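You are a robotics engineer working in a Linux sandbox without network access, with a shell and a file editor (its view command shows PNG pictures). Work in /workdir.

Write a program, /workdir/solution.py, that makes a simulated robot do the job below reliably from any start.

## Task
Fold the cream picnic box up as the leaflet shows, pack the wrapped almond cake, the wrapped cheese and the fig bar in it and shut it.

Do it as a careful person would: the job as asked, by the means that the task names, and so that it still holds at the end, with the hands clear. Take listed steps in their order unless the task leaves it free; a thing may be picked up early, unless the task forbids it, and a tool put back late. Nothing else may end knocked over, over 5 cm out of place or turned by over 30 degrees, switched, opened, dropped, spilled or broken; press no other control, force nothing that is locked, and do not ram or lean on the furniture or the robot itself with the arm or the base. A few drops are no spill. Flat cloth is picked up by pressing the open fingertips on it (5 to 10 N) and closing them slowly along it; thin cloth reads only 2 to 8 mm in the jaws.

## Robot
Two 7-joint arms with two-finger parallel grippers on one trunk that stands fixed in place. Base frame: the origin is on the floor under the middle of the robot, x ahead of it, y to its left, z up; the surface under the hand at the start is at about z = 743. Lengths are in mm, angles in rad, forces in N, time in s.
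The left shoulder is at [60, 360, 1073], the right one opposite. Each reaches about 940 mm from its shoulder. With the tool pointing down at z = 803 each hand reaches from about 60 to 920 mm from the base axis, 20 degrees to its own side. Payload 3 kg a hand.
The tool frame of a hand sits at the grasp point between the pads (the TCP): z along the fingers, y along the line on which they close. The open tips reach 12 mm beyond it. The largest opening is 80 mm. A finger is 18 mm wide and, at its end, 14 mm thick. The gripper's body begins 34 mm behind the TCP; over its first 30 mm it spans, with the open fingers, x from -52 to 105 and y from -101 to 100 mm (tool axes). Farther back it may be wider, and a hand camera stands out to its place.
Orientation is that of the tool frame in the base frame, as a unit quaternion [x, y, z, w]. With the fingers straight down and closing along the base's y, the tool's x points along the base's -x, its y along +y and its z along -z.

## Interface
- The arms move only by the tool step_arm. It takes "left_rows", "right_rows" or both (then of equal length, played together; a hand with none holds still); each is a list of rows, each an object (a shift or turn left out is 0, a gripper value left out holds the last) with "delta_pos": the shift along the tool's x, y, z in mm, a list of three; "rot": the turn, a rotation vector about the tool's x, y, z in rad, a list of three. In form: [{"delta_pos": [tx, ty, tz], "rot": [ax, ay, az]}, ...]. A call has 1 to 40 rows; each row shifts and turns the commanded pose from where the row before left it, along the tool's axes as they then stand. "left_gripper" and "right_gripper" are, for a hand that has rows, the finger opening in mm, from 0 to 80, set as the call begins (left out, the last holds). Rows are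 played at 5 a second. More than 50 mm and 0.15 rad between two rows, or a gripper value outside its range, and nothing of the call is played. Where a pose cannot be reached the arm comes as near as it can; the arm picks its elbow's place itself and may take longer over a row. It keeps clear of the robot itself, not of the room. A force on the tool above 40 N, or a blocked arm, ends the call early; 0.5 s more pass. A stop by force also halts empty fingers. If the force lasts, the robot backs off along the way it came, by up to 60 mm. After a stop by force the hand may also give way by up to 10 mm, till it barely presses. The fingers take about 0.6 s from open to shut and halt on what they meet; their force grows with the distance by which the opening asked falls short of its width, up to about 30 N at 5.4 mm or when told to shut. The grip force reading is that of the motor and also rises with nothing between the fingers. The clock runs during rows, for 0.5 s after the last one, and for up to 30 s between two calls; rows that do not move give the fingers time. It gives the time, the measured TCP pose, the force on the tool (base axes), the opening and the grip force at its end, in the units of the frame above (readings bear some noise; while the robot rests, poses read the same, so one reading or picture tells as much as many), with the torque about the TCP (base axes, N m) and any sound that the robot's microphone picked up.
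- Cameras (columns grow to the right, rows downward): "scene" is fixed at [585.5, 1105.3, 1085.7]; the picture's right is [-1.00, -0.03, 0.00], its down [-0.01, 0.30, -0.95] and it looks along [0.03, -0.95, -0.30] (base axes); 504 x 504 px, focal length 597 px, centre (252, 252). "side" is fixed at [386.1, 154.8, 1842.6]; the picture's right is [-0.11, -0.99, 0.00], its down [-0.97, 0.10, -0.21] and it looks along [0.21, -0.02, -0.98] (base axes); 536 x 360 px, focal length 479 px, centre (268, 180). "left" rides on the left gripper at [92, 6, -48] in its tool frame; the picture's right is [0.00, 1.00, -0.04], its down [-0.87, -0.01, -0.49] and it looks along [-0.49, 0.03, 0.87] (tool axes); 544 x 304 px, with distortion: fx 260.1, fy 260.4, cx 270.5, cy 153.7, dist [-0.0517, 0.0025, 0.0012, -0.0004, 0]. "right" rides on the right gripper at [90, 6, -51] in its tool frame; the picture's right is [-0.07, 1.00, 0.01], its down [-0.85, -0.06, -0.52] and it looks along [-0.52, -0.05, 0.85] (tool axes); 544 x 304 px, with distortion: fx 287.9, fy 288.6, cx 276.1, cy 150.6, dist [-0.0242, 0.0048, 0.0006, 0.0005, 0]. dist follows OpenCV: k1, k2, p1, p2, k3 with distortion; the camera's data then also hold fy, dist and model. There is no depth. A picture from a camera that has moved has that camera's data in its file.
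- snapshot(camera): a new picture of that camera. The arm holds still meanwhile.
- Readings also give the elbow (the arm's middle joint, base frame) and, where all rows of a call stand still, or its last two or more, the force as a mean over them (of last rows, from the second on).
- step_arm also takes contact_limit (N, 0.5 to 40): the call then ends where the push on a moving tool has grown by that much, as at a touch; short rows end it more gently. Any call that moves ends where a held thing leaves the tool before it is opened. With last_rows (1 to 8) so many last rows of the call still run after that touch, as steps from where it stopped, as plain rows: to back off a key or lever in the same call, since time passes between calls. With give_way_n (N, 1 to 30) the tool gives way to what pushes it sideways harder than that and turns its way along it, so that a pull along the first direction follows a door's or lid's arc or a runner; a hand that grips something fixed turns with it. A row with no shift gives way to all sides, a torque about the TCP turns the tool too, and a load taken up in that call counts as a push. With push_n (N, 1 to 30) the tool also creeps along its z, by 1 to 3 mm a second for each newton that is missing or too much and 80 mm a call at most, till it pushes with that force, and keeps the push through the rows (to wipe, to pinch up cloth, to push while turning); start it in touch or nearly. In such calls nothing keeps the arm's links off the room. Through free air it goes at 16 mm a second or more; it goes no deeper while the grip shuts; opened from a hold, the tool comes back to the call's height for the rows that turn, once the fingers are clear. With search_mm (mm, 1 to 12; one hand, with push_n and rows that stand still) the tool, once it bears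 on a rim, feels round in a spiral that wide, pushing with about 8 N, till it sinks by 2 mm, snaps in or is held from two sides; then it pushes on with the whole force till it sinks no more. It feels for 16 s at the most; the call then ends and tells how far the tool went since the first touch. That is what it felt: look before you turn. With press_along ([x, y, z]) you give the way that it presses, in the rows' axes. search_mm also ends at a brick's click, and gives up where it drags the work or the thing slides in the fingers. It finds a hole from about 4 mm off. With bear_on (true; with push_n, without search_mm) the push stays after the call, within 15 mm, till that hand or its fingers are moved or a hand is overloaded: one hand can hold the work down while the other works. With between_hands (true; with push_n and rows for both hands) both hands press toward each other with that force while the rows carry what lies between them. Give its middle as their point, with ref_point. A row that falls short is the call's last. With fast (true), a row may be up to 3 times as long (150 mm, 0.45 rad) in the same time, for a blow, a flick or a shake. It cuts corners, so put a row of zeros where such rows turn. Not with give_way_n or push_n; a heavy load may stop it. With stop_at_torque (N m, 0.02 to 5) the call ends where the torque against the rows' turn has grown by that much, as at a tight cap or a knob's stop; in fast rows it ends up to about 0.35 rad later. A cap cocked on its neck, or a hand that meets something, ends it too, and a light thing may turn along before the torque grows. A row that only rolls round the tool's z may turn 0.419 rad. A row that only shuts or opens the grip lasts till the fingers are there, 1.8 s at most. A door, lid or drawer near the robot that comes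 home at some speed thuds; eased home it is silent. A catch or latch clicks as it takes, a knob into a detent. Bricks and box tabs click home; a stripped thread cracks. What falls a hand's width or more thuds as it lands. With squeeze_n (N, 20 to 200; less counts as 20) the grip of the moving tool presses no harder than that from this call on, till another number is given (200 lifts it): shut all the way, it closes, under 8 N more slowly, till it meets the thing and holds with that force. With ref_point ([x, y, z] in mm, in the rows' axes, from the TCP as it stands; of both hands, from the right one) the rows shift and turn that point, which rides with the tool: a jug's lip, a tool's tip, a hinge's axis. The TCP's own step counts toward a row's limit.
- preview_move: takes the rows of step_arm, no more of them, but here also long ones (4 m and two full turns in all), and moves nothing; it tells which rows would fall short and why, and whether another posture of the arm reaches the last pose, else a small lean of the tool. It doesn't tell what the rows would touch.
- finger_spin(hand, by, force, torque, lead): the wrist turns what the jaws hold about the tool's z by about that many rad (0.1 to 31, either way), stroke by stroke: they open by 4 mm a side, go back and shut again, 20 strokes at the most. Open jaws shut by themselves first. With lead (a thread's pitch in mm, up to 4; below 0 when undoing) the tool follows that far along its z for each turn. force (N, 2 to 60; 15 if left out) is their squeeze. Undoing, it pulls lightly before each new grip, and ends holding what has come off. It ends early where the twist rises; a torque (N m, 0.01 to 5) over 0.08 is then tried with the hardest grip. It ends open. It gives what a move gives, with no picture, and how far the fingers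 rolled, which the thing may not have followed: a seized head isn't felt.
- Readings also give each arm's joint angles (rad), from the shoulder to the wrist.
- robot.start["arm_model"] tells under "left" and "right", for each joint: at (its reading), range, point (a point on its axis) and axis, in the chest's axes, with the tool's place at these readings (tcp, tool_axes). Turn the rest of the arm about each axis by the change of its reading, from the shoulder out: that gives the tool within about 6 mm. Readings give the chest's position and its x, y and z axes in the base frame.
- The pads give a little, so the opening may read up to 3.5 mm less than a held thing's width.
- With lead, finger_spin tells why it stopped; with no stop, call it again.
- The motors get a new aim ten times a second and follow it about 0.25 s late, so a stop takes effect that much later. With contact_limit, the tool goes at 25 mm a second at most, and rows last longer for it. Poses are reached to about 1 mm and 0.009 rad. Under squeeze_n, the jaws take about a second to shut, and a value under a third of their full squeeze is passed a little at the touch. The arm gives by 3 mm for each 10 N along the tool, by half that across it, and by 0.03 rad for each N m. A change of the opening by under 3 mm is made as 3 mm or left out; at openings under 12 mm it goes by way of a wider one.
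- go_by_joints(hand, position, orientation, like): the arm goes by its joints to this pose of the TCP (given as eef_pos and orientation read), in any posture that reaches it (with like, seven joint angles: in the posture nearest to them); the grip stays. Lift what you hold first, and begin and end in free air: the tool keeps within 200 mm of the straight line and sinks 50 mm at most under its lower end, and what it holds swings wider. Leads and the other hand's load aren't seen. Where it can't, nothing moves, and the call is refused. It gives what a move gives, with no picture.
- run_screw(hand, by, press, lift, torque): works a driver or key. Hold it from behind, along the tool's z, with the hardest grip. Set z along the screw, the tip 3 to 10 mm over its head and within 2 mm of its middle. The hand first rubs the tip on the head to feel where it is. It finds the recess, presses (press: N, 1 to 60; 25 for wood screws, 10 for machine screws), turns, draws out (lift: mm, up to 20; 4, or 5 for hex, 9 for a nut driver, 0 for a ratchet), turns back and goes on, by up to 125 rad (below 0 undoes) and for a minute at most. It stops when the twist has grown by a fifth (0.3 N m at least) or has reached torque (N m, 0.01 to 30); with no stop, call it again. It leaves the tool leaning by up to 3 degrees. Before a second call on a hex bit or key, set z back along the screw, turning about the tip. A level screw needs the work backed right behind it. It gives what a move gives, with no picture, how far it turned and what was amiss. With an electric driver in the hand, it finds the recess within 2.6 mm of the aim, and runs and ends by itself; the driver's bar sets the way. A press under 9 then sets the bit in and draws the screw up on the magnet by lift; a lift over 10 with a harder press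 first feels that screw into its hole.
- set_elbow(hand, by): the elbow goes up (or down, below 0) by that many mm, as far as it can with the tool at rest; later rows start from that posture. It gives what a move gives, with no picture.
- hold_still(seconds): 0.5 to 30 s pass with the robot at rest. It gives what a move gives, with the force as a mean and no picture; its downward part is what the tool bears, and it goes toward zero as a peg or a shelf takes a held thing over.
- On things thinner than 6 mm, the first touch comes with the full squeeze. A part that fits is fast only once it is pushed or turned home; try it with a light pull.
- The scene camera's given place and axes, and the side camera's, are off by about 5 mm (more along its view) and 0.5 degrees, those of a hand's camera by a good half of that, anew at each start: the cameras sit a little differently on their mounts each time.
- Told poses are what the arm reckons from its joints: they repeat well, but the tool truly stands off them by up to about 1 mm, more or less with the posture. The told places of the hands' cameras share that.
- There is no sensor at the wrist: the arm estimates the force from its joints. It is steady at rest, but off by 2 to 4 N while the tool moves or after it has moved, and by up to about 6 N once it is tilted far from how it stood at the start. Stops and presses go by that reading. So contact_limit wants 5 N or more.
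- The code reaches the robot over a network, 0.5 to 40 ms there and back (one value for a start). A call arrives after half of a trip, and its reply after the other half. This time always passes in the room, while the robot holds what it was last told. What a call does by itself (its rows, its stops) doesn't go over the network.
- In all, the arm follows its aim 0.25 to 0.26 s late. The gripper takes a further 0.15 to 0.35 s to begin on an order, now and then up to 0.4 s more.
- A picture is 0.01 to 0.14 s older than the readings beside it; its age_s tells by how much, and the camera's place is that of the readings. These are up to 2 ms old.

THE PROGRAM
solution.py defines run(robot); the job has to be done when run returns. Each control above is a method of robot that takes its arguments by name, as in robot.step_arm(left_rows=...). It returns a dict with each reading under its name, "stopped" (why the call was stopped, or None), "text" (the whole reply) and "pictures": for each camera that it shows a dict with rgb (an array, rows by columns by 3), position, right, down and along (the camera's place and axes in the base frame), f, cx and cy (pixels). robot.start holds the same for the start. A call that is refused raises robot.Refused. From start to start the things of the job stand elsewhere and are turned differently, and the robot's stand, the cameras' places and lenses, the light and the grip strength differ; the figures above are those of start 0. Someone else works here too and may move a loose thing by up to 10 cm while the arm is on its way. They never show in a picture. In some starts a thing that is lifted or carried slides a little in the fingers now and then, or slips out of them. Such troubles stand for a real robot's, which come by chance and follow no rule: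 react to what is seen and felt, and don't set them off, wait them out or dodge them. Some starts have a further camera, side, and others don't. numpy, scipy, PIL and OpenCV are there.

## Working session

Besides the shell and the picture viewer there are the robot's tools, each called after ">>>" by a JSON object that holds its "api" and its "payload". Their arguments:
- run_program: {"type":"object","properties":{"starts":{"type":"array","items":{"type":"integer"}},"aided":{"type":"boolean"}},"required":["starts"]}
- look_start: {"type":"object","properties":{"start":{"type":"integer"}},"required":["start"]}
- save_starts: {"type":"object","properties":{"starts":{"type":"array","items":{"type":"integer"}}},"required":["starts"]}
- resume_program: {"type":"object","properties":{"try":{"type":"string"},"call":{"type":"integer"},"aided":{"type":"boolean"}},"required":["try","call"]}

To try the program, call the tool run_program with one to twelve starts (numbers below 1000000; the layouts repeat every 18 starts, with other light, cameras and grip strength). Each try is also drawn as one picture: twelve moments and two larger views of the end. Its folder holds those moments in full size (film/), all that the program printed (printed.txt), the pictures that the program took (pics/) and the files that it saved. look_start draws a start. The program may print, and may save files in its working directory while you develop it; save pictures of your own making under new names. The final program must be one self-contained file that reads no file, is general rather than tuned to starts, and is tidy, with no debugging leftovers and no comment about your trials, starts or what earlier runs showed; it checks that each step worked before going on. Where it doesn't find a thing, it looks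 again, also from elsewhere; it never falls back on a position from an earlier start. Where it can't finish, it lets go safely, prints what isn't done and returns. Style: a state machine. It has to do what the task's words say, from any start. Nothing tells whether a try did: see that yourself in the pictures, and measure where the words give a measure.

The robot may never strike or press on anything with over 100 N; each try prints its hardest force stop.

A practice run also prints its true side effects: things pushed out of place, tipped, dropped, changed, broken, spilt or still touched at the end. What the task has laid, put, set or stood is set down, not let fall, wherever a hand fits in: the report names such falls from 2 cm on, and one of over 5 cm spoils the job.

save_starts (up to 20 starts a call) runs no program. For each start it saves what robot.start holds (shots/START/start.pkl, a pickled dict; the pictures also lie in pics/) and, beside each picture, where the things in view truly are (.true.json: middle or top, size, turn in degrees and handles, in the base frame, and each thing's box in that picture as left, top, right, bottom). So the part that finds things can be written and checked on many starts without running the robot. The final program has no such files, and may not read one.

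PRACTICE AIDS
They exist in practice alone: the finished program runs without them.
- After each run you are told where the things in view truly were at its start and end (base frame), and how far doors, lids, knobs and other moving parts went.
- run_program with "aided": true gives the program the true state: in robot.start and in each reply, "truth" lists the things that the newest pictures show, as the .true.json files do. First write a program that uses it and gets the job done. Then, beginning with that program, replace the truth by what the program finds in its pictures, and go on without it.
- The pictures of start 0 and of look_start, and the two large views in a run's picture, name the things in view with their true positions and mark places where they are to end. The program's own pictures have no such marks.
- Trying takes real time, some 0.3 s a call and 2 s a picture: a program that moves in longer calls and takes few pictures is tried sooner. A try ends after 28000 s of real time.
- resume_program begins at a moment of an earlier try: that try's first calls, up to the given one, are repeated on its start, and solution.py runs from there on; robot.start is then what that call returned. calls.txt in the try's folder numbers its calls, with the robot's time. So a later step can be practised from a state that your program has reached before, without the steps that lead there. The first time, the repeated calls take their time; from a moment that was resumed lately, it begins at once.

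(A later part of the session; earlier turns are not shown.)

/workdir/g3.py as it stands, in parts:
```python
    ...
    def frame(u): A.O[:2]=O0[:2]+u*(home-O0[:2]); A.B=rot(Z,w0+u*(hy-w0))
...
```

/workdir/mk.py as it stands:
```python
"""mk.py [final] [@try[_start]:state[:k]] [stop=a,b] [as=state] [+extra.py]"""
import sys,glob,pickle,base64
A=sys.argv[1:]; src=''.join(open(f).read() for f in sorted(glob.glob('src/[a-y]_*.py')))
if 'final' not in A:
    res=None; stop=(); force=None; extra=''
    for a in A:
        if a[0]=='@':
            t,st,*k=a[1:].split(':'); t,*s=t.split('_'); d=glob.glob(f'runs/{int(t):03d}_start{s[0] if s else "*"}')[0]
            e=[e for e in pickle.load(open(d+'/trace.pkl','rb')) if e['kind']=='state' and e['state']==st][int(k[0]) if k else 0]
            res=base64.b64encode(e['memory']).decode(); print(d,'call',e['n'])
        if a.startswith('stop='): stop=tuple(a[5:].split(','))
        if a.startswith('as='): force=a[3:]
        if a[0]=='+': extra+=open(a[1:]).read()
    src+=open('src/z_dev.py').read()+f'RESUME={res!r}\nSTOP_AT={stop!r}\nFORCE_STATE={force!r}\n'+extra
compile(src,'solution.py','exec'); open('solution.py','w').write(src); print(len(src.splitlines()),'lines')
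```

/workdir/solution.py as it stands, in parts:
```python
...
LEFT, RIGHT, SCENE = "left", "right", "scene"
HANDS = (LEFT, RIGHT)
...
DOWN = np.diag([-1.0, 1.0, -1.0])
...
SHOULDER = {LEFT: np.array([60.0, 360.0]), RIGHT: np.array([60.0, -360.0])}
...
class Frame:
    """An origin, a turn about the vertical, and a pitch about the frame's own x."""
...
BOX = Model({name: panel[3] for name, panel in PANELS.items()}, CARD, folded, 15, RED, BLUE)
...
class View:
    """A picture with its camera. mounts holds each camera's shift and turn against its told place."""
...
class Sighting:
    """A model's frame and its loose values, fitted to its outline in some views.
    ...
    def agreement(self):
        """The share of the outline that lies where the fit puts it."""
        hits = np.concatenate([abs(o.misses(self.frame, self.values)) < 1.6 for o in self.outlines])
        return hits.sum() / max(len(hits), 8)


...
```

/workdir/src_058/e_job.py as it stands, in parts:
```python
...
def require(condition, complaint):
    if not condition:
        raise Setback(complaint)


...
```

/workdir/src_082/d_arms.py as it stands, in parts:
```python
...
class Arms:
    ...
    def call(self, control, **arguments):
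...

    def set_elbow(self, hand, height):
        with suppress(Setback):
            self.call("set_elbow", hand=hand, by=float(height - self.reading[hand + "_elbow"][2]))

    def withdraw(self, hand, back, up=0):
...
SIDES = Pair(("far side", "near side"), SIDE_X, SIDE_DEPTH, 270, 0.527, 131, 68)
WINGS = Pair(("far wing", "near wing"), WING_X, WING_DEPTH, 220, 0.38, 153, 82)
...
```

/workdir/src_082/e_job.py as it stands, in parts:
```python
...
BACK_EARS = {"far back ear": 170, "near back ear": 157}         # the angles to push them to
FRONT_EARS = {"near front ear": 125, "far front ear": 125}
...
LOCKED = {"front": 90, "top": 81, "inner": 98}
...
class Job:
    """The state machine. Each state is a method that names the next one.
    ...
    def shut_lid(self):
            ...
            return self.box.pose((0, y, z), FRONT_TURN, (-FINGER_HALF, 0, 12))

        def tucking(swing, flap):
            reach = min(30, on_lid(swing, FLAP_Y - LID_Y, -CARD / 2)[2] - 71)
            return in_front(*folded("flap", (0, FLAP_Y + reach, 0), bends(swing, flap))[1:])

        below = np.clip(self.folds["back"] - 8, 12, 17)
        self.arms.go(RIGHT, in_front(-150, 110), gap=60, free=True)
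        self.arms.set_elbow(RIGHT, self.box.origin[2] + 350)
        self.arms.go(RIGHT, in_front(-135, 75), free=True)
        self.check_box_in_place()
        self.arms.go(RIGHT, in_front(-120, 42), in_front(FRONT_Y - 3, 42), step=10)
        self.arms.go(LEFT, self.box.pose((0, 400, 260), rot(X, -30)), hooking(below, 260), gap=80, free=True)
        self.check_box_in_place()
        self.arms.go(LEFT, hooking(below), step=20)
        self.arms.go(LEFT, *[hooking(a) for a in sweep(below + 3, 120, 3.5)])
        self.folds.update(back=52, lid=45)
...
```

View /workdir/slip7210.png

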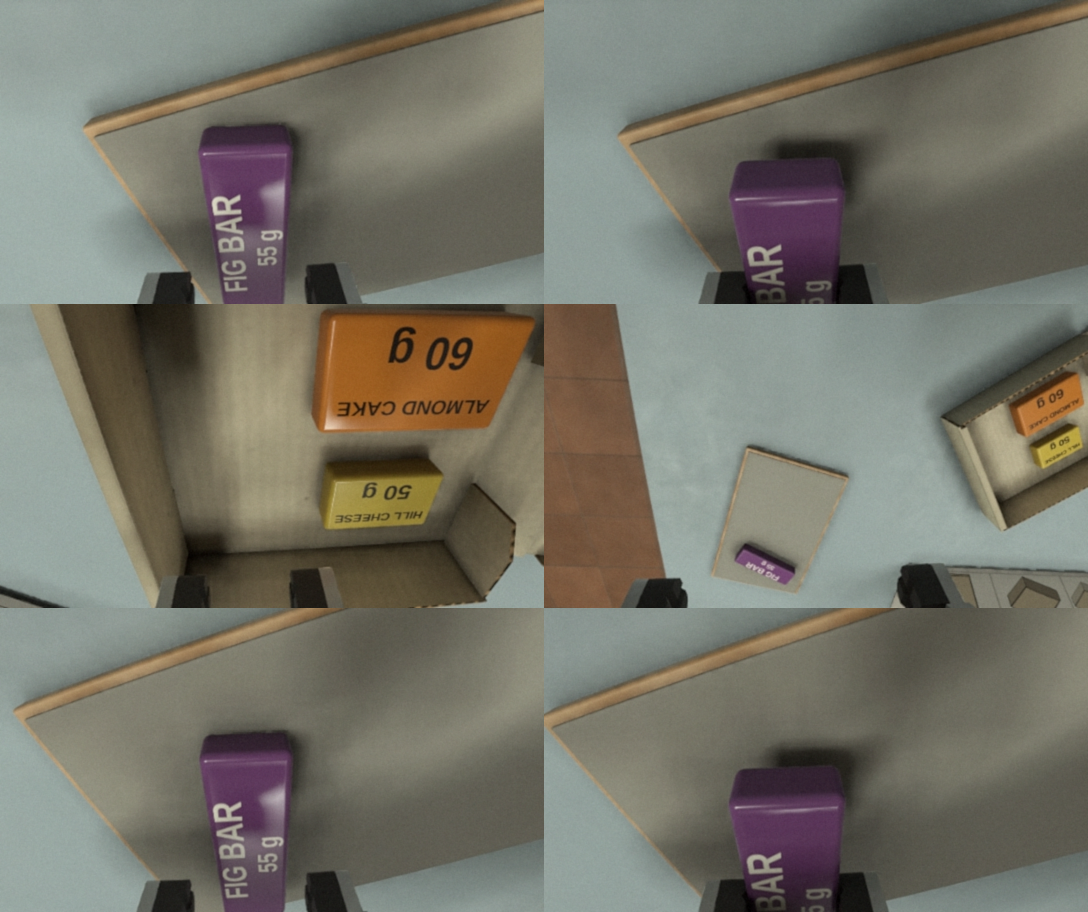

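```bash
cd /workdir && python3 - <<'E'
p='src/d_arms.py'; s=open(p).read()
old='''    def set_elbow(self, hand, height):
        with suppress(Setback):
            self.call("set_elbow", hand=hand, by=float(height - self.reading[hand + "_elbow"][2]))
'''
new='''    def lower_elbow(self, hand, height):
        """Make room for the other arm. The arm itself picks the side to which its elbow swings."""
        with suppress(Setback):
            self.call("set_elbow", hand=hand, by=float(height - self.reading[hand + "_elbow"][2]))
        require(self.reading[hand + "_elbow"][1] / SHOULDER[hand][1] > 0.5, "the elbow has swung inward")
'''
assert old in s; open(p,'w').write(s.replace(old,new))
p='src/e_job.py'; s=open(p).read(); assert s.count('self.arms.set_elbow(')==1
open(p,'w').write(s.replace('self.arms.set_elbow(','self.arms.lower_elbow('))
E
python3 mk.py final && cp solution.py final_085.py && cat >> solution.py <<'E'


def run(robot):
    robot.start["pictures"] = {h: robot.snapshot(camera=h)["pictures"][h] for h in HANDS}
    job = Job(robot)
    job.arms.home = {LEFT: (np.array([608, 336, 1044.]), DOWN), RIGHT: (np.array([633, -284, 999.]), DOWN)}
    job.box = Frame((576, 148, 738.5), 32)
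    job.folds = {**dict.fromkeys((*SIDES.panels, *FRONT_EARS, *BACK_EARS, *WINGS.panels), 89), **LOCKED, "back": 25, "lid": -2, "flap": 54}
    job.locked = job.folded_up = True
    job.to_pack, job.state = [], "shut_lid"
    print(job.arms.reading["right_elbow"])
    job.run()
E
```

```text
1486 lines
```

>>> {"api": "resume_program", "payload": {"try": "082_start7209", "call": 499}}

```text
start 7209: the program ran to its end; ended at 1002 s after 125 calls; force stops 0; side effects: none; picture: runs/085_start7209/film.png
truly, at the start (base frame, mm): cream picnic box middle [612.0, 226.0, 740.0], turned -3.0 degrees; wrapped almond cake middle [647.0, -68.0, 759.0], turned -86.0 degrees; cream picnic box inside top [612.0, 228.0, 741.0], turned -3.0 degrees; wrapped cheese middle [621.0, -148.0, 759.0], turned 172.0 degrees; fig bar middle [568.0, -217.0, 758.0], turned -17.0 degrees; cream picnic box left side middle [490.0, 233.0, 740.0], turned to 0.0 degrees (shut 90.0, open 0.0); cream picnic box left back ear middle [497.0, 360.0, 740.0], turned to 0.0 degrees (shut 90.0, open 0.0); cream picnic box back wall middle [619.0, 353.0, 740.0], turned to -0.0 degrees (shut 90.0, open 0.0); cream picnic box left front ear middle [483.0, 106.0, 740.0], turned to -0.0 degrees (shut 90.0, open 0.0); cream picnic box front wall middle [605.0, 99.0, 740.0], turned to -0.0 degrees (shut 90.0, open 0.0); cream picnic box right side middle [734.0, 219.0, 740.0], turned to 0.0 degrees (shut 90.0, open 0.0); picnic serving board middle [615.0, -138.0, 744.0], turned -24.0 degrees; cream picnic box wall top middle [603.0, 70.0, 740.0], turned to -0.0 degrees (shut 90.0, open 0.0); cream picnic box right back ear middle [741.0, 346.0, 740.0], turned to 0.0 degrees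 (shut 90.0, open 0.0); cream picnic box inner wall middle [602.0, 42.0, 740.0], turned to 0.0 degrees (shut 90.0, open 0.0); cream picnic box lid middle [626.0, 475.0, 740.0], turned to 0.0 degrees (shut 90.0, open 0.0)
truly, at the end (base frame, mm): cream picnic box middle [578.0, 144.0, 740.0], turned 32.0 degrees; wrapped almond cake middle [533.0, 151.0, 751.0], turned -58.0 degrees; cream picnic box inside top [577.0, 145.0, 741.0], turned 32.0 degrees; wrapped cheese middle [593.0, 190.0, 751.0], turned -58.0 degrees; fig bar middle [622.0, 113.0, 749.0], turned 32.0 degrees; picnic serving board middle [615.0, -138.0, 744.0], turned -24.0 degrees; cream picnic box back wall middle [524.0, 231.0, 765.0], turned to 87.6 degrees (shut 90.0, open 0.0); cream picnic box right lid wing middle [654.0, 196.0, 769.0], turned to 90.3 degrees (shut 90.0, open 0.0); cream picnic box right side middle [660.0, 195.0, 765.0], turned to 89.4 degrees (shut 90.0, open 0.0); cream picnic box lid middle [574.0, 150.0, 790.0], turned to 93.1 degrees (shut 90.0, open 0.0); picnic box leaflet middle [898.0, 243.0, 871.0], turned -88.0 degrees; cream picnic box wall top middle [630.0, 60.0, 792.0], turned to 79.1 degrees (shut 90.0, open 0.0); cream picnic box left lid wing middle [498.0, 98.0, 769.0], turned to 89.5 degrees (shut 90.0, open 0.0); cream picnic box lid flap middle [626.0, 67.0, 767.0], turned to 86.7 degrees (shut 90.0, open 0.0); cream picnic box left side middle [496.0, 92.0, 765.0], turned to 89.4 degrees (shut 90.0, open 0.0); cream picnic box inner wall middle [628.0, 63.0, 767.0], turned to 100.0 degrees (shut 90.0, open 0.0)
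truly, parts that move: cream picnic box left side turns from 90 (shut) to 0 (open) degrees: 0 at the start, 0 to 89.4 on the way, 89.4 at the end; cream picnic box left back ear turns from 90 (shut) to 0 (open) degrees: 0 at the start, 0 to 91.7 on the way, 89.7 at the end; cream picnic box back wall turns from 90 (shut) to 0 (open) degrees: -0 at the start, -0 to 90.5 on the way, 87.6 at the end; cream picnic box left front ear turns from 90 (shut) to 0 (open) degrees: -0 at the start, -0 to -0 on the way, -0 at the end; cream picnic box front wall turns from 90 (shut) to 0 (open) degrees: -0 at the start, -0 to 89.6 on the way, 89.6 at the end; cream picnic box right side turns from 90 (shut) to 0 (open) degrees: 0 at the start, 0 to 89.4 on the way, 89.4 at the end; cream picnic box wall top turns from 90 (shut) to 0 (open) degrees: -0 at the start, -0 to 79.1 on the way, 79.1 at the end; cream picnic box right back ear turns from 90 (shut) to 0 (open) degrees: 0 at the start, 0 to 93.1 on the way, 89.7 at the end
[243.1, -90.2, 1085.9]
shut_lid: the elbow has swung inward
shut_lid: the box has been moved
Not done: shutting the lid
```

```bash
cd /workdir && ls runs/082_start7209/pics | grep png | head -14 | tr '\n' ' ' && cat > q.py <<'E'
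import json,glob,numpy as np,cv2
from final_085 import *
d='runs/082_start7209/pics/'
mounts={c:np.zeros(6) for c in (*HANDS,SCENE)}
fs=sorted(glob.glob(d+'*.png')); fs=[f for f in fs if not f[len(d):].startswith('000')][1:7]
def load(f):
    j=json.load(open(f[:-4]+'.json')); j['rgb']=cv2.imread(f)[...,::-1]; return View(f[:-4].split('_')[-1],j,mounts)
views=[load(f) for f in fs]
s=Sighting(views,BOX,Frame((612,226,738.5),-3),{},height_doubt=0.5,calibrate=True,reaches=(30,12,6,3))
print([f[len(d):] for f in fs],s.agreement(),s.frame.origin,s.frame.yaw)
m={k:np.round(v,3).tolist() for k,v in mounts.items()}; print(m)
t=open('solution.py').read().replace('    job.locked = job.folded_up = True\n',f'    job.locked = job.folded_up = True\n    job.mounts.update({{k: np.array(v) for k, v in {m}.items()}})\n')
open('solution.py','w').write(t)
E
python3 q.py
```

```text
000_left.png 000_right.png 000_scene.png 000_side.png 001_scene.png 005_left.png 007_right.png 008_scene.png 011_left.png 013_right.png 014_scene.png 019_scene.png 042_left.png 044_right.png ['005_left.png', '007_right.png', '008_scene.png', '011_left.png', '013_right.png', '014_scene.png'] 0.9184367034834324 [611.98433779 227.63612297 738.5126003 ] -3.3527904020903554
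{'left': [-1.282, 3.672, -3.529, 0.313, 0.139, 0.149], 'right': [2.606, -2.596, 3.019, -0.135, -0.411, -0.199], 'scene': [5.82, 2.14, -0.084, 0.402, 0.443, -0.148]}
```

>>> {"api": "resume_program", "payload": {"try": "082_start7209", "call": 499}}

```text
start 7209: the program ran to its end; ended at 868 s after 51 calls; force stops 0; side effects: none; picture: runs/086_start7209/film.png
truly, at the start (base frame, mm): cream picnic box middle [612.0, 226.0, 740.0], turned -3.0 degrees; wrapped almond cake middle [647.0, -68.0, 759.0], turned -86.0 degrees; cream picnic box inside top [612.0, 228.0, 741.0], turned -3.0 degrees; wrapped cheese middle [621.0, -148.0, 759.0], turned 172.0 degrees; fig bar middle [568.0, -217.0, 758.0], turned -17.0 degrees; cream picnic box left side middle [490.0, 233.0, 740.0], turned to 0.0 degrees (shut 90.0, open 0.0); cream picnic box left back ear middle [497.0, 360.0, 740.0], turned to 0.0 degrees (shut 90.0, open 0.0); cream picnic box back wall middle [619.0, 353.0, 740.0], turned to -0.0 degrees (shut 90.0, open 0.0); cream picnic box left front ear middle [483.0, 106.0, 740.0], turned to -0.0 degrees (shut 90.0, open 0.0); cream picnic box front wall middle [605.0, 99.0, 740.0], turned to -0.0 degrees (shut 90.0, open 0.0); cream picnic box right side middle [734.0, 219.0, 740.0], turned to 0.0 degrees (shut 90.0, open 0.0); picnic serving board middle [615.0, -138.0, 744.0], turned -24.0 degrees; cream picnic box wall top middle [603.0, 70.0, 740.0], turned to -0.0 degrees (shut 90.0, open 0.0); cream picnic box right back ear middle [741.0, 346.0, 740.0], turned to 0.0 degrees (shut 90.0, open 0.0); cream picnic box inner wall middle [602.0, 42.0, 740.0], turned to 0.0 degrees (shut 90.0, open 0.0); cream picnic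 box lid middle [626.0, 475.0, 740.0], turned to 0.0 degrees (shut 90.0, open 0.0)
truly, at the end (base frame, mm): cream picnic box middle [576.0, 144.0, 740.0], turned 32.0 degrees; wrapped almond cake middle [531.0, 149.0, 751.0], turned -58.0 degrees; cream picnic box inside top [575.0, 145.0, 741.0], turned 32.0 degrees; wrapped cheese middle [591.0, 189.0, 751.0], turned -58.0 degrees; fig bar middle [620.0, 113.0, 749.0], turned 33.0 degrees; cream picnic box wall top middle [629.0, 61.0, 792.0], turned to 79.0 degrees (shut 90.0, open 0.0); cream picnic box front wall middle [631.0, 58.0, 765.0], turned to 89.6 degrees (shut 90.0, open 0.0); cream picnic box inner wall middle [627.0, 64.0, 767.0], turned to 100.0 degrees (shut 90.0, open 0.0); cream picnic box lid flap middle [624.0, 68.0, 768.0], turned to 86.8 degrees (shut 90.0, open 0.0); cream picnic box back wall middle [521.0, 231.0, 765.0], turned to 87.6 degrees (shut 90.0, open 0.0); cream picnic box left front ear middle [572.0, 25.0, 766.0], turned to 89.6 degrees (shut 90.0, open 0.0); picnic serving board middle [615.0, -138.0, 744.0], turned -24.0 degrees; cream picnic box lid middle [572.0, 150.0, 790.0], turned to 93.0 degrees (shut 90.0, open 0.0); cream picnic box left lid wing middle [496.0, 98.0, 770.0], turned to 89.5 degrees (shut 90.0, open 0.0); cream picnic box right lid wing middle [651.0, 196.0, 770.0], turned to 90.3 degrees (shut 90.0, open 0.0); cream picnic box right side middle [658.0, 196.0, 765.0], turned to 89.4 degrees (shut 90.0, open 0.0)
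truly, parts that move: cream picnic box left side turns from 90 (shut) to 0 (open) degrees: 0 at the start, 0 to 89.4 on the way, 89.4 at the end; cream picnic box left back ear turns from 90 (shut) to 0 (open) degrees: 0 at the start, 0 to 91.7 on the way, 89.7 at the end; cream picnic box back wall turns from 90 (shut) to 0 (open) degrees: -0 at the start, -0 to 90.6 on the way, 87.6 at the end; cream picnic box left front ear turns from 90 (shut) to 0 (open) degrees: -0 at the start, -0 to 89.6 on the way, 89.6 at the end; cream picnic box front wall turns from 90 (shut) to 0 (open) degrees: -0 at the start, -0 to 89.6 on the way, 89.6 at the end; cream picnic box right side turns from 90 (shut) to 0 (open) degrees: 0 at the start, 0 to 89.4 on the way, 89.4 at the end; cream picnic box wall top turns from 90 (shut) to 0 (open) degrees: -0 at the start, -0 to 79 on the way, 79 at the end; cream picnic box right back ear turns from 90 (shut) to 0 (open) degrees: 0 at the start, 0 to 93.1 on the way, 89.7 at the end
[243.1, -90.2, 1085.9]
shut_lid: the elbow has swung inward
```

```bash
cd /workdir && python3 mk.py final && cmp solution.py final_085.py && awk 'length>120' solution.py | wc -l && tail -n 4 solution.py && diff final_082.py solution.py
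```

```text
1486 lines
0


def run(robot):
    Job(robot).run()
613c613,614
<     def set_elbow(self, hand, height):
---
>     def lower_elbow(self, hand, height):
>         """Make room for the other arm. The arm itself picks the side to which its elbow swings."""
615a617
>         require(self.reading[hand + "_elbow"][1] / SHOULDER[hand][1] > 0.5, "the elbow has swung inward")
1439c1441
<         self.arms.set_elbow(RIGHT, self.box.origin[2] + 350)
---
>         self.arms.lower_elbow(RIGHT, self.box.origin[2] + 350)
```

>>> {"api": "run_program", "payload": {"starts": [9000,9001,9002,9003,9004,9005,9006,9008,9010,9013,9016,9017]}}

```text
start 9000: the program ran to its end; ended at 1009 s after 640 calls; force stops 0; side effects: none; picture: runs/087_start9000/film.png
truly, at the start (base frame, mm): cream picnic box middle [586.0, 234.0, 744.0], turned 11.0 degrees; wrapped almond cake middle [550.0, -223.0, 764.0], turned -33.0 degrees; cream picnic box inside top [586.0, 235.0, 746.0], turned 11.0 degrees; wrapped cheese middle [589.0, -130.0, 763.0], turned -19.0 degrees; fig bar middle [636.0, -75.0, 762.0], turned -31.0 degrees; picnic serving board middle [594.0, -148.0, 748.0], turned 143.0 degrees; cream picnic box back wall middle [562.0, 359.0, 744.0], turned to -0.0 degrees (shut 90.0, open 0.0); cream picnic box left side middle [466.0, 210.0, 744.0], turned to 0.0 degrees (shut 90.0, open 0.0); cream picnic box left back ear middle [442.0, 335.0, 744.0], turned to 0.0 degrees (shut 90.0, open 0.0); cream picnic box right side middle [706.0, 257.0, 744.0], turned to 0.0 degrees (shut 90.0, open 0.0); cream picnic box front wall middle [611.0, 109.0, 744.0], turned to -0.0 degrees (shut 90.0, open 0.0); cream picnic box right back ear middle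 [682.0, 381.0, 744.0], turned to 0.0 degrees (shut 90.0, open 0.0); cream picnic box left front ear middle [491.0, 85.0, 744.0], turned to -0.0 degrees (shut 90.0, open 0.0); cream picnic box wall top middle [616.0, 80.0, 744.0], turned to -0.0 degrees (shut 90.0, open 0.0); cream picnic box lid middle [539.0, 478.0, 744.0], turned to 0.0 degrees (shut 90.0, open 0.0); cream picnic box left lid wing middle [428.0, 460.0, 744.0], turned to 0.0 degrees (shut 90.0, open 0.0)
truly, at the end (base frame, mm): cream picnic box middle [579.0, 143.0, 744.0], turned 32.0 degrees; wrapped almond cake middle [533.0, 151.0, 756.0], turned 122.0 degrees; cream picnic box inside top [578.0, 144.0, 746.0], turned 32.0 degrees; wrapped cheese middle [593.0, 190.0, 755.0], turned 122.0 degrees; fig bar middle [621.0, 114.0, 754.0], turned 33.0 degrees; cream picnic box wall top middle [631.0, 60.0, 796.0], turned to 80.5 degrees (shut 90.0, open 0.0); cream picnic box back wall middle [523.0, 229.0, 770.0], turned to 87.6 degrees (shut 90.0, open 0.0); cream picnic box front wall middle [633.0, 57.0, 770.0], turned to 89.5 degrees (shut 90.0, open 0.0); cream picnic box inner wall middle [629.0, 63.0, 771.0], turned to 98.6 degrees (shut 90.0, open 0.0); cream picnic box lid flap middle [627.0, 67.0, 771.0], turned to 86.5 degrees (shut 90.0, open 0.0); cream picnic box right back ear middle [583.0, 262.0, 770.0], turned to 89.7 degrees (shut 90.0, open 0.0); cream picnic box left front ear middle [575.0, 24.0, 770.0], turned to 89.6 degrees (shut 90.0, open 0.0); cream picnic box right front ear middle [688.0, 96.0, 770.0], turned to 89.6 degrees (shut 90.0, open 0.0); cream picnic box left back ear middle [468.0, 189.0, 770.0], turned to 89.6 degrees (shut 90.0, open 0.0); cream picnic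 box lid middle [575.0, 149.0, 794.0], turned to 93.3 degrees (shut 90.0, open 0.0); picnic serving board middle [594.0, -148.0, 748.0], turned 143.0 degrees
truly, parts that move: cream picnic box back wall turns from 90 (shut) to 0 (open) degrees: -0 at the start, -1.4 to 90.5 on the way, 87.6 at the end; cream picnic box left side turns from 90 (shut) to 0 (open) degrees: 0 at the start, 0 to 133.5 on the way, 89.4 at the end; cream picnic box left back ear turns from 90 (shut) to 0 (open) degrees: 0 at the start, 0 to 155.4 on the way, 89.6 at the end; cream picnic box right side turns from 90 (shut) to 0 (open) degrees: 0 at the start, 0 to 132.8 on the way, 89.4 at the end; cream picnic box front wall turns from 90 (shut) to 0 (open) degrees: -0 at the start, -0.2 to 90.6 on the way, 89.5 at the end; cream picnic box right back ear turns from 90 (shut) to 0 (open) degrees: 0 at the start, 0 to 162.7 on the way, 89.7 at the end; cream picnic box left front ear turns from 90 (shut) to 0 (open) degrees: -0 at the start, -0.3 to 129.5 on the way, 89.6 at the end; cream picnic box wall top turns from 90 (shut) to 0 (open) degrees: -0 at the start, -0 to 98.2 on the way, 80.5 at the end

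start 9001: the program ran to its end; ended at 857 s after 541 calls; force stops 0; side effects: none; picture: runs/087_start9001/film.png
truly, at the start (base frame, mm): cream picnic box middle [617.0, 280.0, 751.0], turned 8.0 degrees; wrapped almond cake middle [674.0, -123.0, 771.0], turned 47.0 degrees; cream picnic box inside top [617.0, 282.0, 752.0], turned 8.0 degrees; wrapped cheese middle [594.0, -99.0, 770.0], turned -101.0 degrees; fig bar middle [744.0, -165.0, 770.0], turned -103.0 degrees; picnic serving board middle [667.0, -130.0, 755.0], turned 74.0 degrees; cream picnic box left side middle [496.0, 264.0, 751.0], turned to 0.0 degrees (shut 90.0, open 0.0); cream picnic box left back ear middle [479.0, 389.0, 751.0], turned to 0.0 degrees (shut 90.0, open 0.0); cream picnic box back wall middle [600.0, 406.0, 751.0], turned to -0.0 degrees (shut 90.0, open 0.0); cream picnic box left front ear middle [513.0, 137.0, 751.0], turned to -0.0 degrees (shut 90.0, open 0.0); cream picnic box front wall middle [634.0, 154.0, 751.0], turned to -0.0 degrees (shut 90.0, open 0.0); cream picnic box inner wall middle [641.0, 97.0, 751.0], turned to 0.0 degrees (shut 90.0, open 0.0); cream picnic box left lid wing middle [472.0, 516.0, 751.0], turned to 0.0 degrees (shut 90.0, open 0.0); cream picnic box wall top middle [638.0, 125.0, 751.0], turned to -0.0 degrees (shut 90.0, open 0.0); cream picnic box right side middle [738.0, 296.0, 751.0], turned to 0.0 degrees (shut 90.0, open 0.0); cream picnic box lid middle [584.0, 527.0, 751.0], turned to 0.0 degrees (shut 90.0, open 0.0)
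truly, at the end (base frame, mm): cream picnic box middle [572.0, 148.0, 751.0], turned 32.0 degrees; wrapped almond cake middle [526.0, 157.0, 763.0], turned 122.0 degrees; cream picnic box inside top [571.0, 149.0, 752.0], turned 32.0 degrees; wrapped cheese middle [588.0, 195.0, 762.0], turned -58.0 degrees; fig bar middle [614.0, 118.0, 762.0], turned -148.0 degrees; cream picnic box wall top middle [625.0, 65.0, 803.0], turned to 78.9 degrees (shut 90.0, open 0.0); cream picnic box back wall middle [518.0, 235.0, 777.0], turned to 87.6 degrees (shut 90.0, open 0.0); cream picnic box front wall middle [626.0, 62.0, 777.0], turned to 89.6 degrees (shut 90.0, open 0.0); cream picnic box inner wall middle [623.0, 68.0, 778.0], turned to 100.2 degrees (shut 90.0, open 0.0); cream picnic box lid flap middle [620.0, 72.0, 779.0], turned to 86.8 degrees (shut 90.0, open 0.0); cream picnic box left back ear middle [462.0, 195.0, 777.0], turned to 89.7 degrees (shut 90.0, open 0.0); cream picnic box right front ear middle [682.0, 101.0, 777.0], turned to 89.6 degrees (shut 90.0, open 0.0); cream picnic box left front ear middle [567.0, 29.0, 777.0], turned to 89.6 degrees (shut 90.0, open 0.0); cream picnic box right back ear middle [578.0, 268.0, 777.0], turned to 89.7 degrees (shut 90.0, open 0.0); picnic serving board middle [667.0, -130.0, 755.0], turned 74.0 degrees; cream picnic box lid middle [568.0, 154.0, 801.0], turned to 92.9 degrees (shut 90.0, open 0.0)
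truly, parts that move: cream picnic box left side turns from 90 (shut) to 0 (open) degrees: 0 at the start, 0 to 132.5 on the way, 89.3 at the end; cream picnic box left back ear turns from 90 (shut) to 0 (open) degrees: 0 at the start, 0 to 159.8 on the way, 89.7 at the end; cream picnic box back wall turns from 90 (shut) to 0 (open) degrees: -0 at the start, -1.1 to 90.5 on the way, 87.6 at the end; cream picnic box left front ear turns from 90 (shut) to 0 (open) degrees: -0 at the start, -0.2 to 128 on the way, 89.6 at the end; cream picnic box front wall turns from 90 (shut) to 0 (open) degrees: -0 at the start, -1.1 to 91.3 on the way, 89.6 at the end; cream picnic box inner wall turns from 90 (shut) to 0 (open) degrees: 0 at the start, 0 to 112.7 on the way, 100.2 at the end; cream picnic box left lid wing turns from 90 (shut) to 0 (open) degrees: 0 at the start, 0 to 157 on the way, 90.3 at the end; cream picnic box wall top turns from 90 (shut) to 0 (open) degrees: -0 at the start, -0 to 97.5 on the way, 78.9 at the end

start 9002: the program ran to its end; ended at 840 s after 526 calls; force stops 0; side effects: none; picture: runs/087_start9002/film.png
truly, at the start (base frame, mm): cream picnic box middle [593.0, 171.0, 748.0], turned 9.0 degrees; wrapped almond cake middle [553.0, -179.0, 767.0], turned 14.0 degrees; cream picnic box inside top [592.0, 172.0, 749.0], turned 9.0 degrees; wrapped cheese middle [643.0, -174.0, 767.0], turned -87.0 degrees; fig bar middle [727.0, -145.0, 765.0], turned 78.0 degrees; cream picnic box left back ear middle [452.0, 276.0, 748.0], turned to 0.0 degrees (shut 90.0, open 0.0); cream picnic box left side middle [472.0, 151.0, 748.0], turned to 0.0 degrees (shut 90.0, open 0.0); cream picnic box back wall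 middle [572.0, 296.0, 748.0], turned to -0.0 degrees (shut 90.0, open 0.0); cream picnic box left lid wing middle [441.0, 402.0, 748.0], turned to 0.0 degrees (shut 90.0, open 0.0); picnic serving board middle [638.0, -172.0, 752.0], turned 95.0 degrees; cream picnic box lid middle [553.0, 417.0, 748.0], turned to 0.0 degrees (shut 90.0, open 0.0); cream picnic box left front ear middle [493.0, 25.0, 748.0], turned to -0.0 degrees (shut 90.0, open 0.0); cream picnic box right back ear middle [693.0, 315.0, 748.0], turned to 0.0 degrees (shut 90.0, open 0.0); cream picnic box front wall middle [613.0, 45.0, 748.0], turned to -0.0 degrees (shut 90.0, open 0.0); cream picnic box right side middle [713.0, 190.0, 748.0], turned to 0.0 degrees (shut 90.0, open 0.0); cream picnic box wall top middle [618.0, 17.0, 748.0], turned to -0.0 degrees (shut 90.0, open 0.0)
truly, at the end (base frame, mm): cream picnic box middle [580.0, 145.0, 748.0], turned 33.0 degrees; wrapped almond cake middle [534.0, 151.0, 759.0], turned 122.0 degrees; cream picnic box inside top [579.0, 146.0, 749.0], turned 33.0 degrees; wrapped cheese middle [595.0, 189.0, 759.0], turned -57.0 degrees; fig bar middle [624.0, 115.0, 757.0], turned 32.0 degrees; cream picnic box wall top middle [633.0, 62.0, 799.0], turned to 79.2 degrees (shut 90.0, open 0.0); cream picnic box back wall middle [525.0, 231.0, 773.0], turned to 87.6 degrees (shut 90.0, open 0.0); cream picnic box front wall middle [635.0, 59.0, 773.0], turned to 89.5 degrees (shut 90.0, open 0.0); cream picnic box inner wall middle [631.0, 65.0, 775.0], turned to 99.9 degrees (shut 90.0, open 0.0); cream picnic box lid flap middle [629.0, 69.0, 775.0], turned to 86.7 degrees (shut 90.0, open 0.0); cream picnic box right back ear middle [584.0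, 264.0, 774.0], turned to 89.7 degrees (shut 90.0, open 0.0); cream picnic box left front ear middle [576.0, 25.0, 774.0], turned to 89.6 degrees (shut 90.0, open 0.0); cream picnic box right front ear middle [690.0, 98.0, 774.0], turned to 89.6 degrees (shut 90.0, open 0.0); cream picnic box left back ear middle [470.0, 191.0, 774.0], turned to 89.7 degrees (shut 90.0, open 0.0); cream picnic box lid middle [576.0, 150.0, 798.0], turned to 93.1 degrees (shut 90.0, open 0.0); picnic serving board middle [638.0, -172.0, 752.0], turned 95.0 degrees
truly, parts that move: cream picnic box left back ear turns from 90 (shut) to 0 (open) degrees: 0 at the start, 0 to 159.9 on the way, 89.7 at the end; cream picnic box left side turns from 90 (shut) to 0 (open) degrees: 0 at the start, 0 to 134.1 on the way, 89.4 at the end; cream picnic box back wall turns from 90 (shut) to 0 (open) degrees: -0 at the start, -1 to 90.5 on the way, 87.6 at the end; cream picnic box left lid wing turns from 90 (shut) to 0 (open) degrees: 0 at the start, -0.2 to 154.9 on the way, 89.1 at the end; cream picnic box lid turns from 90 (shut) to 0 (open) degrees: 0 at the start, -5.7 to 93.1 on the way, 93.1 at the end; cream picnic box left front ear turns from 90 (shut) to 0 (open) degrees: -0 at the start, -0.3 to 130.4 on the way, 89.6 at the end; cream picnic box right back ear turns from 90 (shut) to 0 (open) degrees: 0 at the start, 0 to 161.4 on the way, 89.7 at the end; cream picnic box front wall turns from 90 (shut) to 0 (open) degrees: -0 at the start, -0.6 to 91 on the way, 89.5 at the end

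start 9003: the program ran to its end; ended at 839 s after 533 calls; force stops 0; side effects: none; picture: runs/087_start9003/film.png
truly, at the start (base frame, mm): cream picnic box middle [482.0, 213.0, 741.0], turned 6.0 degrees; wrapped almond cake middle [440.0, -116.0, 760.0], turned -125.0 degrees; cream picnic box inside top [482.0, 214.0, 742.0], turned 6.0 degrees; wrapped cheese middle [520.0, -169.0, 758.0], turned -46.0 degrees; fig bar middle [561.0, -233.0, 757.0], turned -134.0 degrees; picnic serving board middle [510.0, -172.0, 744.0], turned 50.0 degrees; cream picnic box right side middle [603.0, 225.0, 741.0], turned to 0.0 degrees (shut 90.0, open 0.0); cream picnic box back wall middle [469.0, 339.0, 741.0], turned to -0.0 degrees (shut 90.0, open 0.0); cream picnic box right back ear middle [590.0, 351.0, 741.0], turned to 0.0 degrees (shut 90.0, open 0.0); cream picnic box front wall middle [495.0, 86.0, 741.0], turned to -0.0 degrees (shut 90.0, open 0.0); cream picnic box left side middle [360.0, 200.0, 741.0], turned to 0.0 degrees (shut 90.0, open 0.0); cream picnic box right front ear middle [616.0, 98.0, 741.0], turned to -0.0 degrees (shut 90.0, open 0.0); cream picnic box left back ear middle [348.0, 326.0, 741.0], turned to 0.0 degrees (shut 90.0, open 0.0); cream picnic box wall top middle [498.0, 57.0, 741.0], turned to -0.0 degrees (shut 90.0, open 0.0); cream picnic box inner wall middle [500.0, 29.0, 741.0], turned to 0.0 degrees (shut 90.0, open 0.0); cream picnic box left front ear middle [373.0, 73.0, 741.0], turned to -0.0 degrees (shut 90.0, open 0.0)
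truly, at the end (base frame, mm): cream picnic box middle [577.0, 146.0, 741.0], turned 33.0 degrees; wrapped almond cake middle [531.0, 154.0, 753.0], turned -57.0 degrees; cream picnic box inside top [576.0, 148.0, 742.0], turned 33.0 degrees; wrapped cheese middle [592.0, 193.0, 751.0], turned 122.0 degrees; cream picnic box wall top middle [630.0, 63.0, 792.0], turned to 78.8 degrees (shut 90.0, open 0.0); cream picnic box front wall middle [632.0, 60.0, 766.0], turned to 89.6 degrees (shut 90.0, open 0.0); cream picnic box inner wall middle [628.0, 66.0, 768.0], turned to 100.2 degrees (shut 90.0, open 0.0); cream picnic box lid flap middle [625.0, 70.0, 769.0], turned to 86.8 degrees (shut 90.0, open 0.0); cream picnic box back wall middle [522.0, 233.0, 766.0], turned to 87.6 degrees (shut 90.0, open 0.0); cream picnic box left front ear middle [573.0, 27.0, 766.0], turned to 89.6 degrees (shut 90.0, open 0.0); cream picnic box right front ear middle [687.0, 99.0, 766.0], turned to 89.6 degrees (shut 90.0, open 0.0); cream picnic box left back ear middle [466.0, 192.0, 766.0], turned to 89.6 degrees (shut 90.0, open 0.0); cream picnic box lid middle [573.0, 152.0, 791.0], turned to 93.0 degrees (shut 90.0, open 0.0); cream picnic box right lid wing middle [652.0, 199.0, 770.0], turned to 90.7 degrees (shut 90.0, open 0.0); cream picnic box left lid wing middle [498.0, 100.0, 770.0], turned to 91.7 degrees (shut 90.0, open 0.0); cream picnic box left side middle [495.0, 94.0, 766.0], turned to 89.3 degrees (shut 90.0, open 0.0)
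truly, parts that move: cream picnic box right side turns from 90 (shut) to 0 (open) degrees: 0 at the start, 0 to 134.2 on the way, 89.3 at the end; cream picnic box back wall turns from 90 (shut) to 0 (open) degrees: -0 at the start, -1.3 to 90.5 on the way, 87.6 at the end; cream picnic box right back ear turns from 90 (shut) to 0 (open) degrees: 0 at the start, -0.1 to 163.1 on the way, 89.7 at the end; cream picnic box front wall turns from 90 (shut) to 0 (open) degrees: -0 at the start, -0 to 90.9 on the way, 89.6 at the end; cream picnic box left side turns from 90 (shut) to 0 (open) degrees: 0 at the start, 0 to 134.3 on the way, 89.3 at the end; cream picnic box right front ear turns from 90 (shut) to 0 (open) degrees: -0 at the start, -0.3 to 131.7 on the way, 89.6 at the end; cream picnic box left back ear turns from 90 (shut) to 0 (open) degrees: 0 at the start, -0.1 to 160.6 on the way, 89.6 at the end; cream picnic box wall top turns from 90 (shut) to 0 (open) degrees: -0 at the start, -0 to 97.4 on the way, 78.8 at the end

start 9004: the program ran to its end; ended at 840 s after 528 calls; force stops 0; side effects: none; picture: runs/087_start9004/film.png
truly, at the start (base frame, mm): cream picnic box middle [516.0, 189.0, 735.0], turned 22.0 degrees; wrapped almond cake middle [623.0, -272.0, 755.0], turned 115.0 degrees; cream picnic box inside top [515.0, 191.0, 737.0], turned 22.0 degrees; wrapped cheese middle [594.0, -185.0, 754.0], turned 20.0 degrees; fig bar middle [540.0, -117.0, 754.0], turned 28.0 degrees; picnic serving board middle [586.0, -198.0, 739.0], turned -153.0 degrees; cream picnic box left side middle [403.0, 143.0, 735.0], turned to 0.0 degrees (shut 90.0, open 0.0); cream picnic box back wall middle [467.0, 307.0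, 735.0], turned to -0.0 degrees (shut 90.0, open 0.0); cream picnic box left back ear middle [355.0, 261.0, 735.0], turned to 0.0 degrees (shut 90.0, open 0.0); cream picnic box right side middle [629.0, 236.0, 735.0], turned to 0.0 degrees (shut 90.0, open 0.0); cream picnic box front wall middle [564.0, 72.0, 735.0], turned to -0.0 degrees (shut 90.0, open 0.0); cream picnic box inner wall middle [586.0, 19.0, 735.0], turned to 0.0 degrees (shut 90.0, open 0.0); cream picnic box right back ear middle [581.0, 353.0, 735.0], turned to 0.0 degrees (shut 90.0, open 0.0); cream picnic box left front ear middle [451.0, 25.0, 735.0], turned to -0.0 degrees (shut 90.0, open 0.0); cream picnic box wall top middle [575.0, 45.0, 735.0], turned to -0.0 degrees (shut 90.0, open 0.0); cream picnic box lid middle [421.0, 420.0, 735.0], turned to 0.0 degrees (shut 90.0, open 0.0)
truly, at the end (base frame, mm): cream picnic box middle [575.0, 146.0, 735.0], turned 32.0 degrees; cream picnic box inside top [574.0, 147.0, 737.0], turned 32.0 degrees; wrapped cheese middle [592.0, 192.0, 746.0], turned 122.0 degrees; fig bar middle [620.0, 117.0, 746.0], turned 32.0 degrees; cream picnic box wall top middle [627.0, 62.0, 787.0], turned to 79.2 degrees (shut 90.0, open 0.0); cream picnic box front wall middle [629.0, 59.0, 761.0], turned to 89.5 degrees (shut 90.0, open 0.0); cream picnic box inner wall middle [625.0, 66.0, 762.0], turned to 99.9 degrees (shut 90.0, open 0.0); cream picnic box back wall middle [521.0, 233.0, 761.0], turned to 87.6 degrees (shut 90.0, open 0.0); cream picnic box lid flap middle [623.0, 69.0, 763.0], turned to 86.8 degrees (shut 90.0, open 0.0); cream picnic box left back ear middle [465.0, 193.0, 761.0], turned to 89.7 degrees (shut 90.0, open 0.0); cream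 picnic box left front ear middle [570.0, 27.0, 761.0], turned to 89.6 degrees (shut 90.0, open 0.0); cream picnic box right front ear middle [684.0, 98.0, 761.0], turned to 89.6 degrees (shut 90.0, open 0.0); cream picnic box lid middle [571.0, 152.0, 785.0], turned to 93.0 degrees (shut 90.0, open 0.0); cream picnic box left lid wing middle [495.0, 101.0, 765.0], turned to 90.8 degrees (shut 90.0, open 0.0); cream picnic box left side middle [493.0, 95.0, 761.0], turned to 89.3 degrees (shut 90.0, open 0.0); cream picnic box right lid wing middle [651.0, 197.0, 765.0], turned to 91.6 degrees (shut 90.0, open 0.0)
truly, parts that move: cream picnic box left side turns from 90 (shut) to 0 (open) degrees: 0 at the start, 0 to 132.5 on the way, 89.3 at the end; cream picnic box back wall turns from 90 (shut) to 0 (open) degrees: -0 at the start, -1.3 to 90.5 on the way, 87.6 at the end; cream picnic box left back ear turns from 90 (shut) to 0 (open) degrees: 0 at the start, 0 to 160.6 on the way, 89.7 at the end; cream picnic box right side turns from 90 (shut) to 0 (open) degrees: 0 at the start, 0 to 133.6 on the way, 89.3 at the end; cream picnic box front wall turns from 90 (shut) to 0 (open) degrees: -0 at the start, -0 to 90.9 on the way, 89.5 at the end; cream picnic box inner wall turns from 90 (shut) to 0 (open) degrees: 0 at the start, 0 to 112.4 on the way, 99.9 at the end; cream picnic box right back ear turns from 90 (shut) to 0 (open) degrees: 0 at the start, 0 to 160.8 on the way, 89.6 at the end; cream picnic box left front ear turns from 90 (shut) to 0 (open) degrees: -0 at the start, -0.2 to 129.6 on the way, 89.6 at the end

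start 9005: the program ran to its end; ended at 871 s after 563 calls; force stops 0; side effects: none; picture: runs/087_start9005/film.png
truly, at the start (base frame, mm): cream picnic box middle [572.0, 83.0, 740.0], turned 5.0 degrees; wrapped almond cake middle [694.0, -378.0, 759.0], turned 104.0 degrees; cream picnic box inside top [572.0, 85.0, 741.0], turned 5.0 degrees; wrapped cheese middle [599.0, -372.0, 758.0], turned -83.0 degrees; fig bar middle [537.0, -355.0, 758.0], turned 90.0 degrees; picnic serving board middle [618.0, -367.0, 744.0], turned -88.0 degrees; cream picnic box back wall middle [561.0, 210.0, 740.0], turned to -0.0 degrees (shut 90.0, open 0.0); cream picnic box right back ear middle [683.0, 220.0, 740.0], turned to 0.0 degrees (shut 90.0, open 0.0); cream picnic box right side middle [694.0, 94.0, 740.0], turned to 0.0 degrees (shut 90.0, open 0.0); cream picnic box left back ear middle [439.0, 199.0, 740.0], turned to 0.0 degrees (shut 90.0, open 0.0); cream picnic box left side middle [450.0, 73.0, 740.0], turned to 0.0 degrees (shut 90.0, open 0.0); cream picnic box lid middle [550.0, 332.0, 740.0], turned to 0.0 degrees (shut 90.0, open 0.0); cream picnic box front wall middle [583.0, -43.0, 740.0], turned to -0.0 degrees (shut 90.0, open 0.0); cream picnic box right lid wing middle [662.0, 345.0, 740.0], turned to 0.0 degrees (shut 90.0, open 0.0); cream picnic box right front ear middle [705.0, -33.0, 740.0], turned to -0.0 degrees (shut 90.0, open 0.0); cream picnic box wall top middle [586.0, -72.0, 740.0], turned to -0.0 degrees (shut 90.0, open 0.0)
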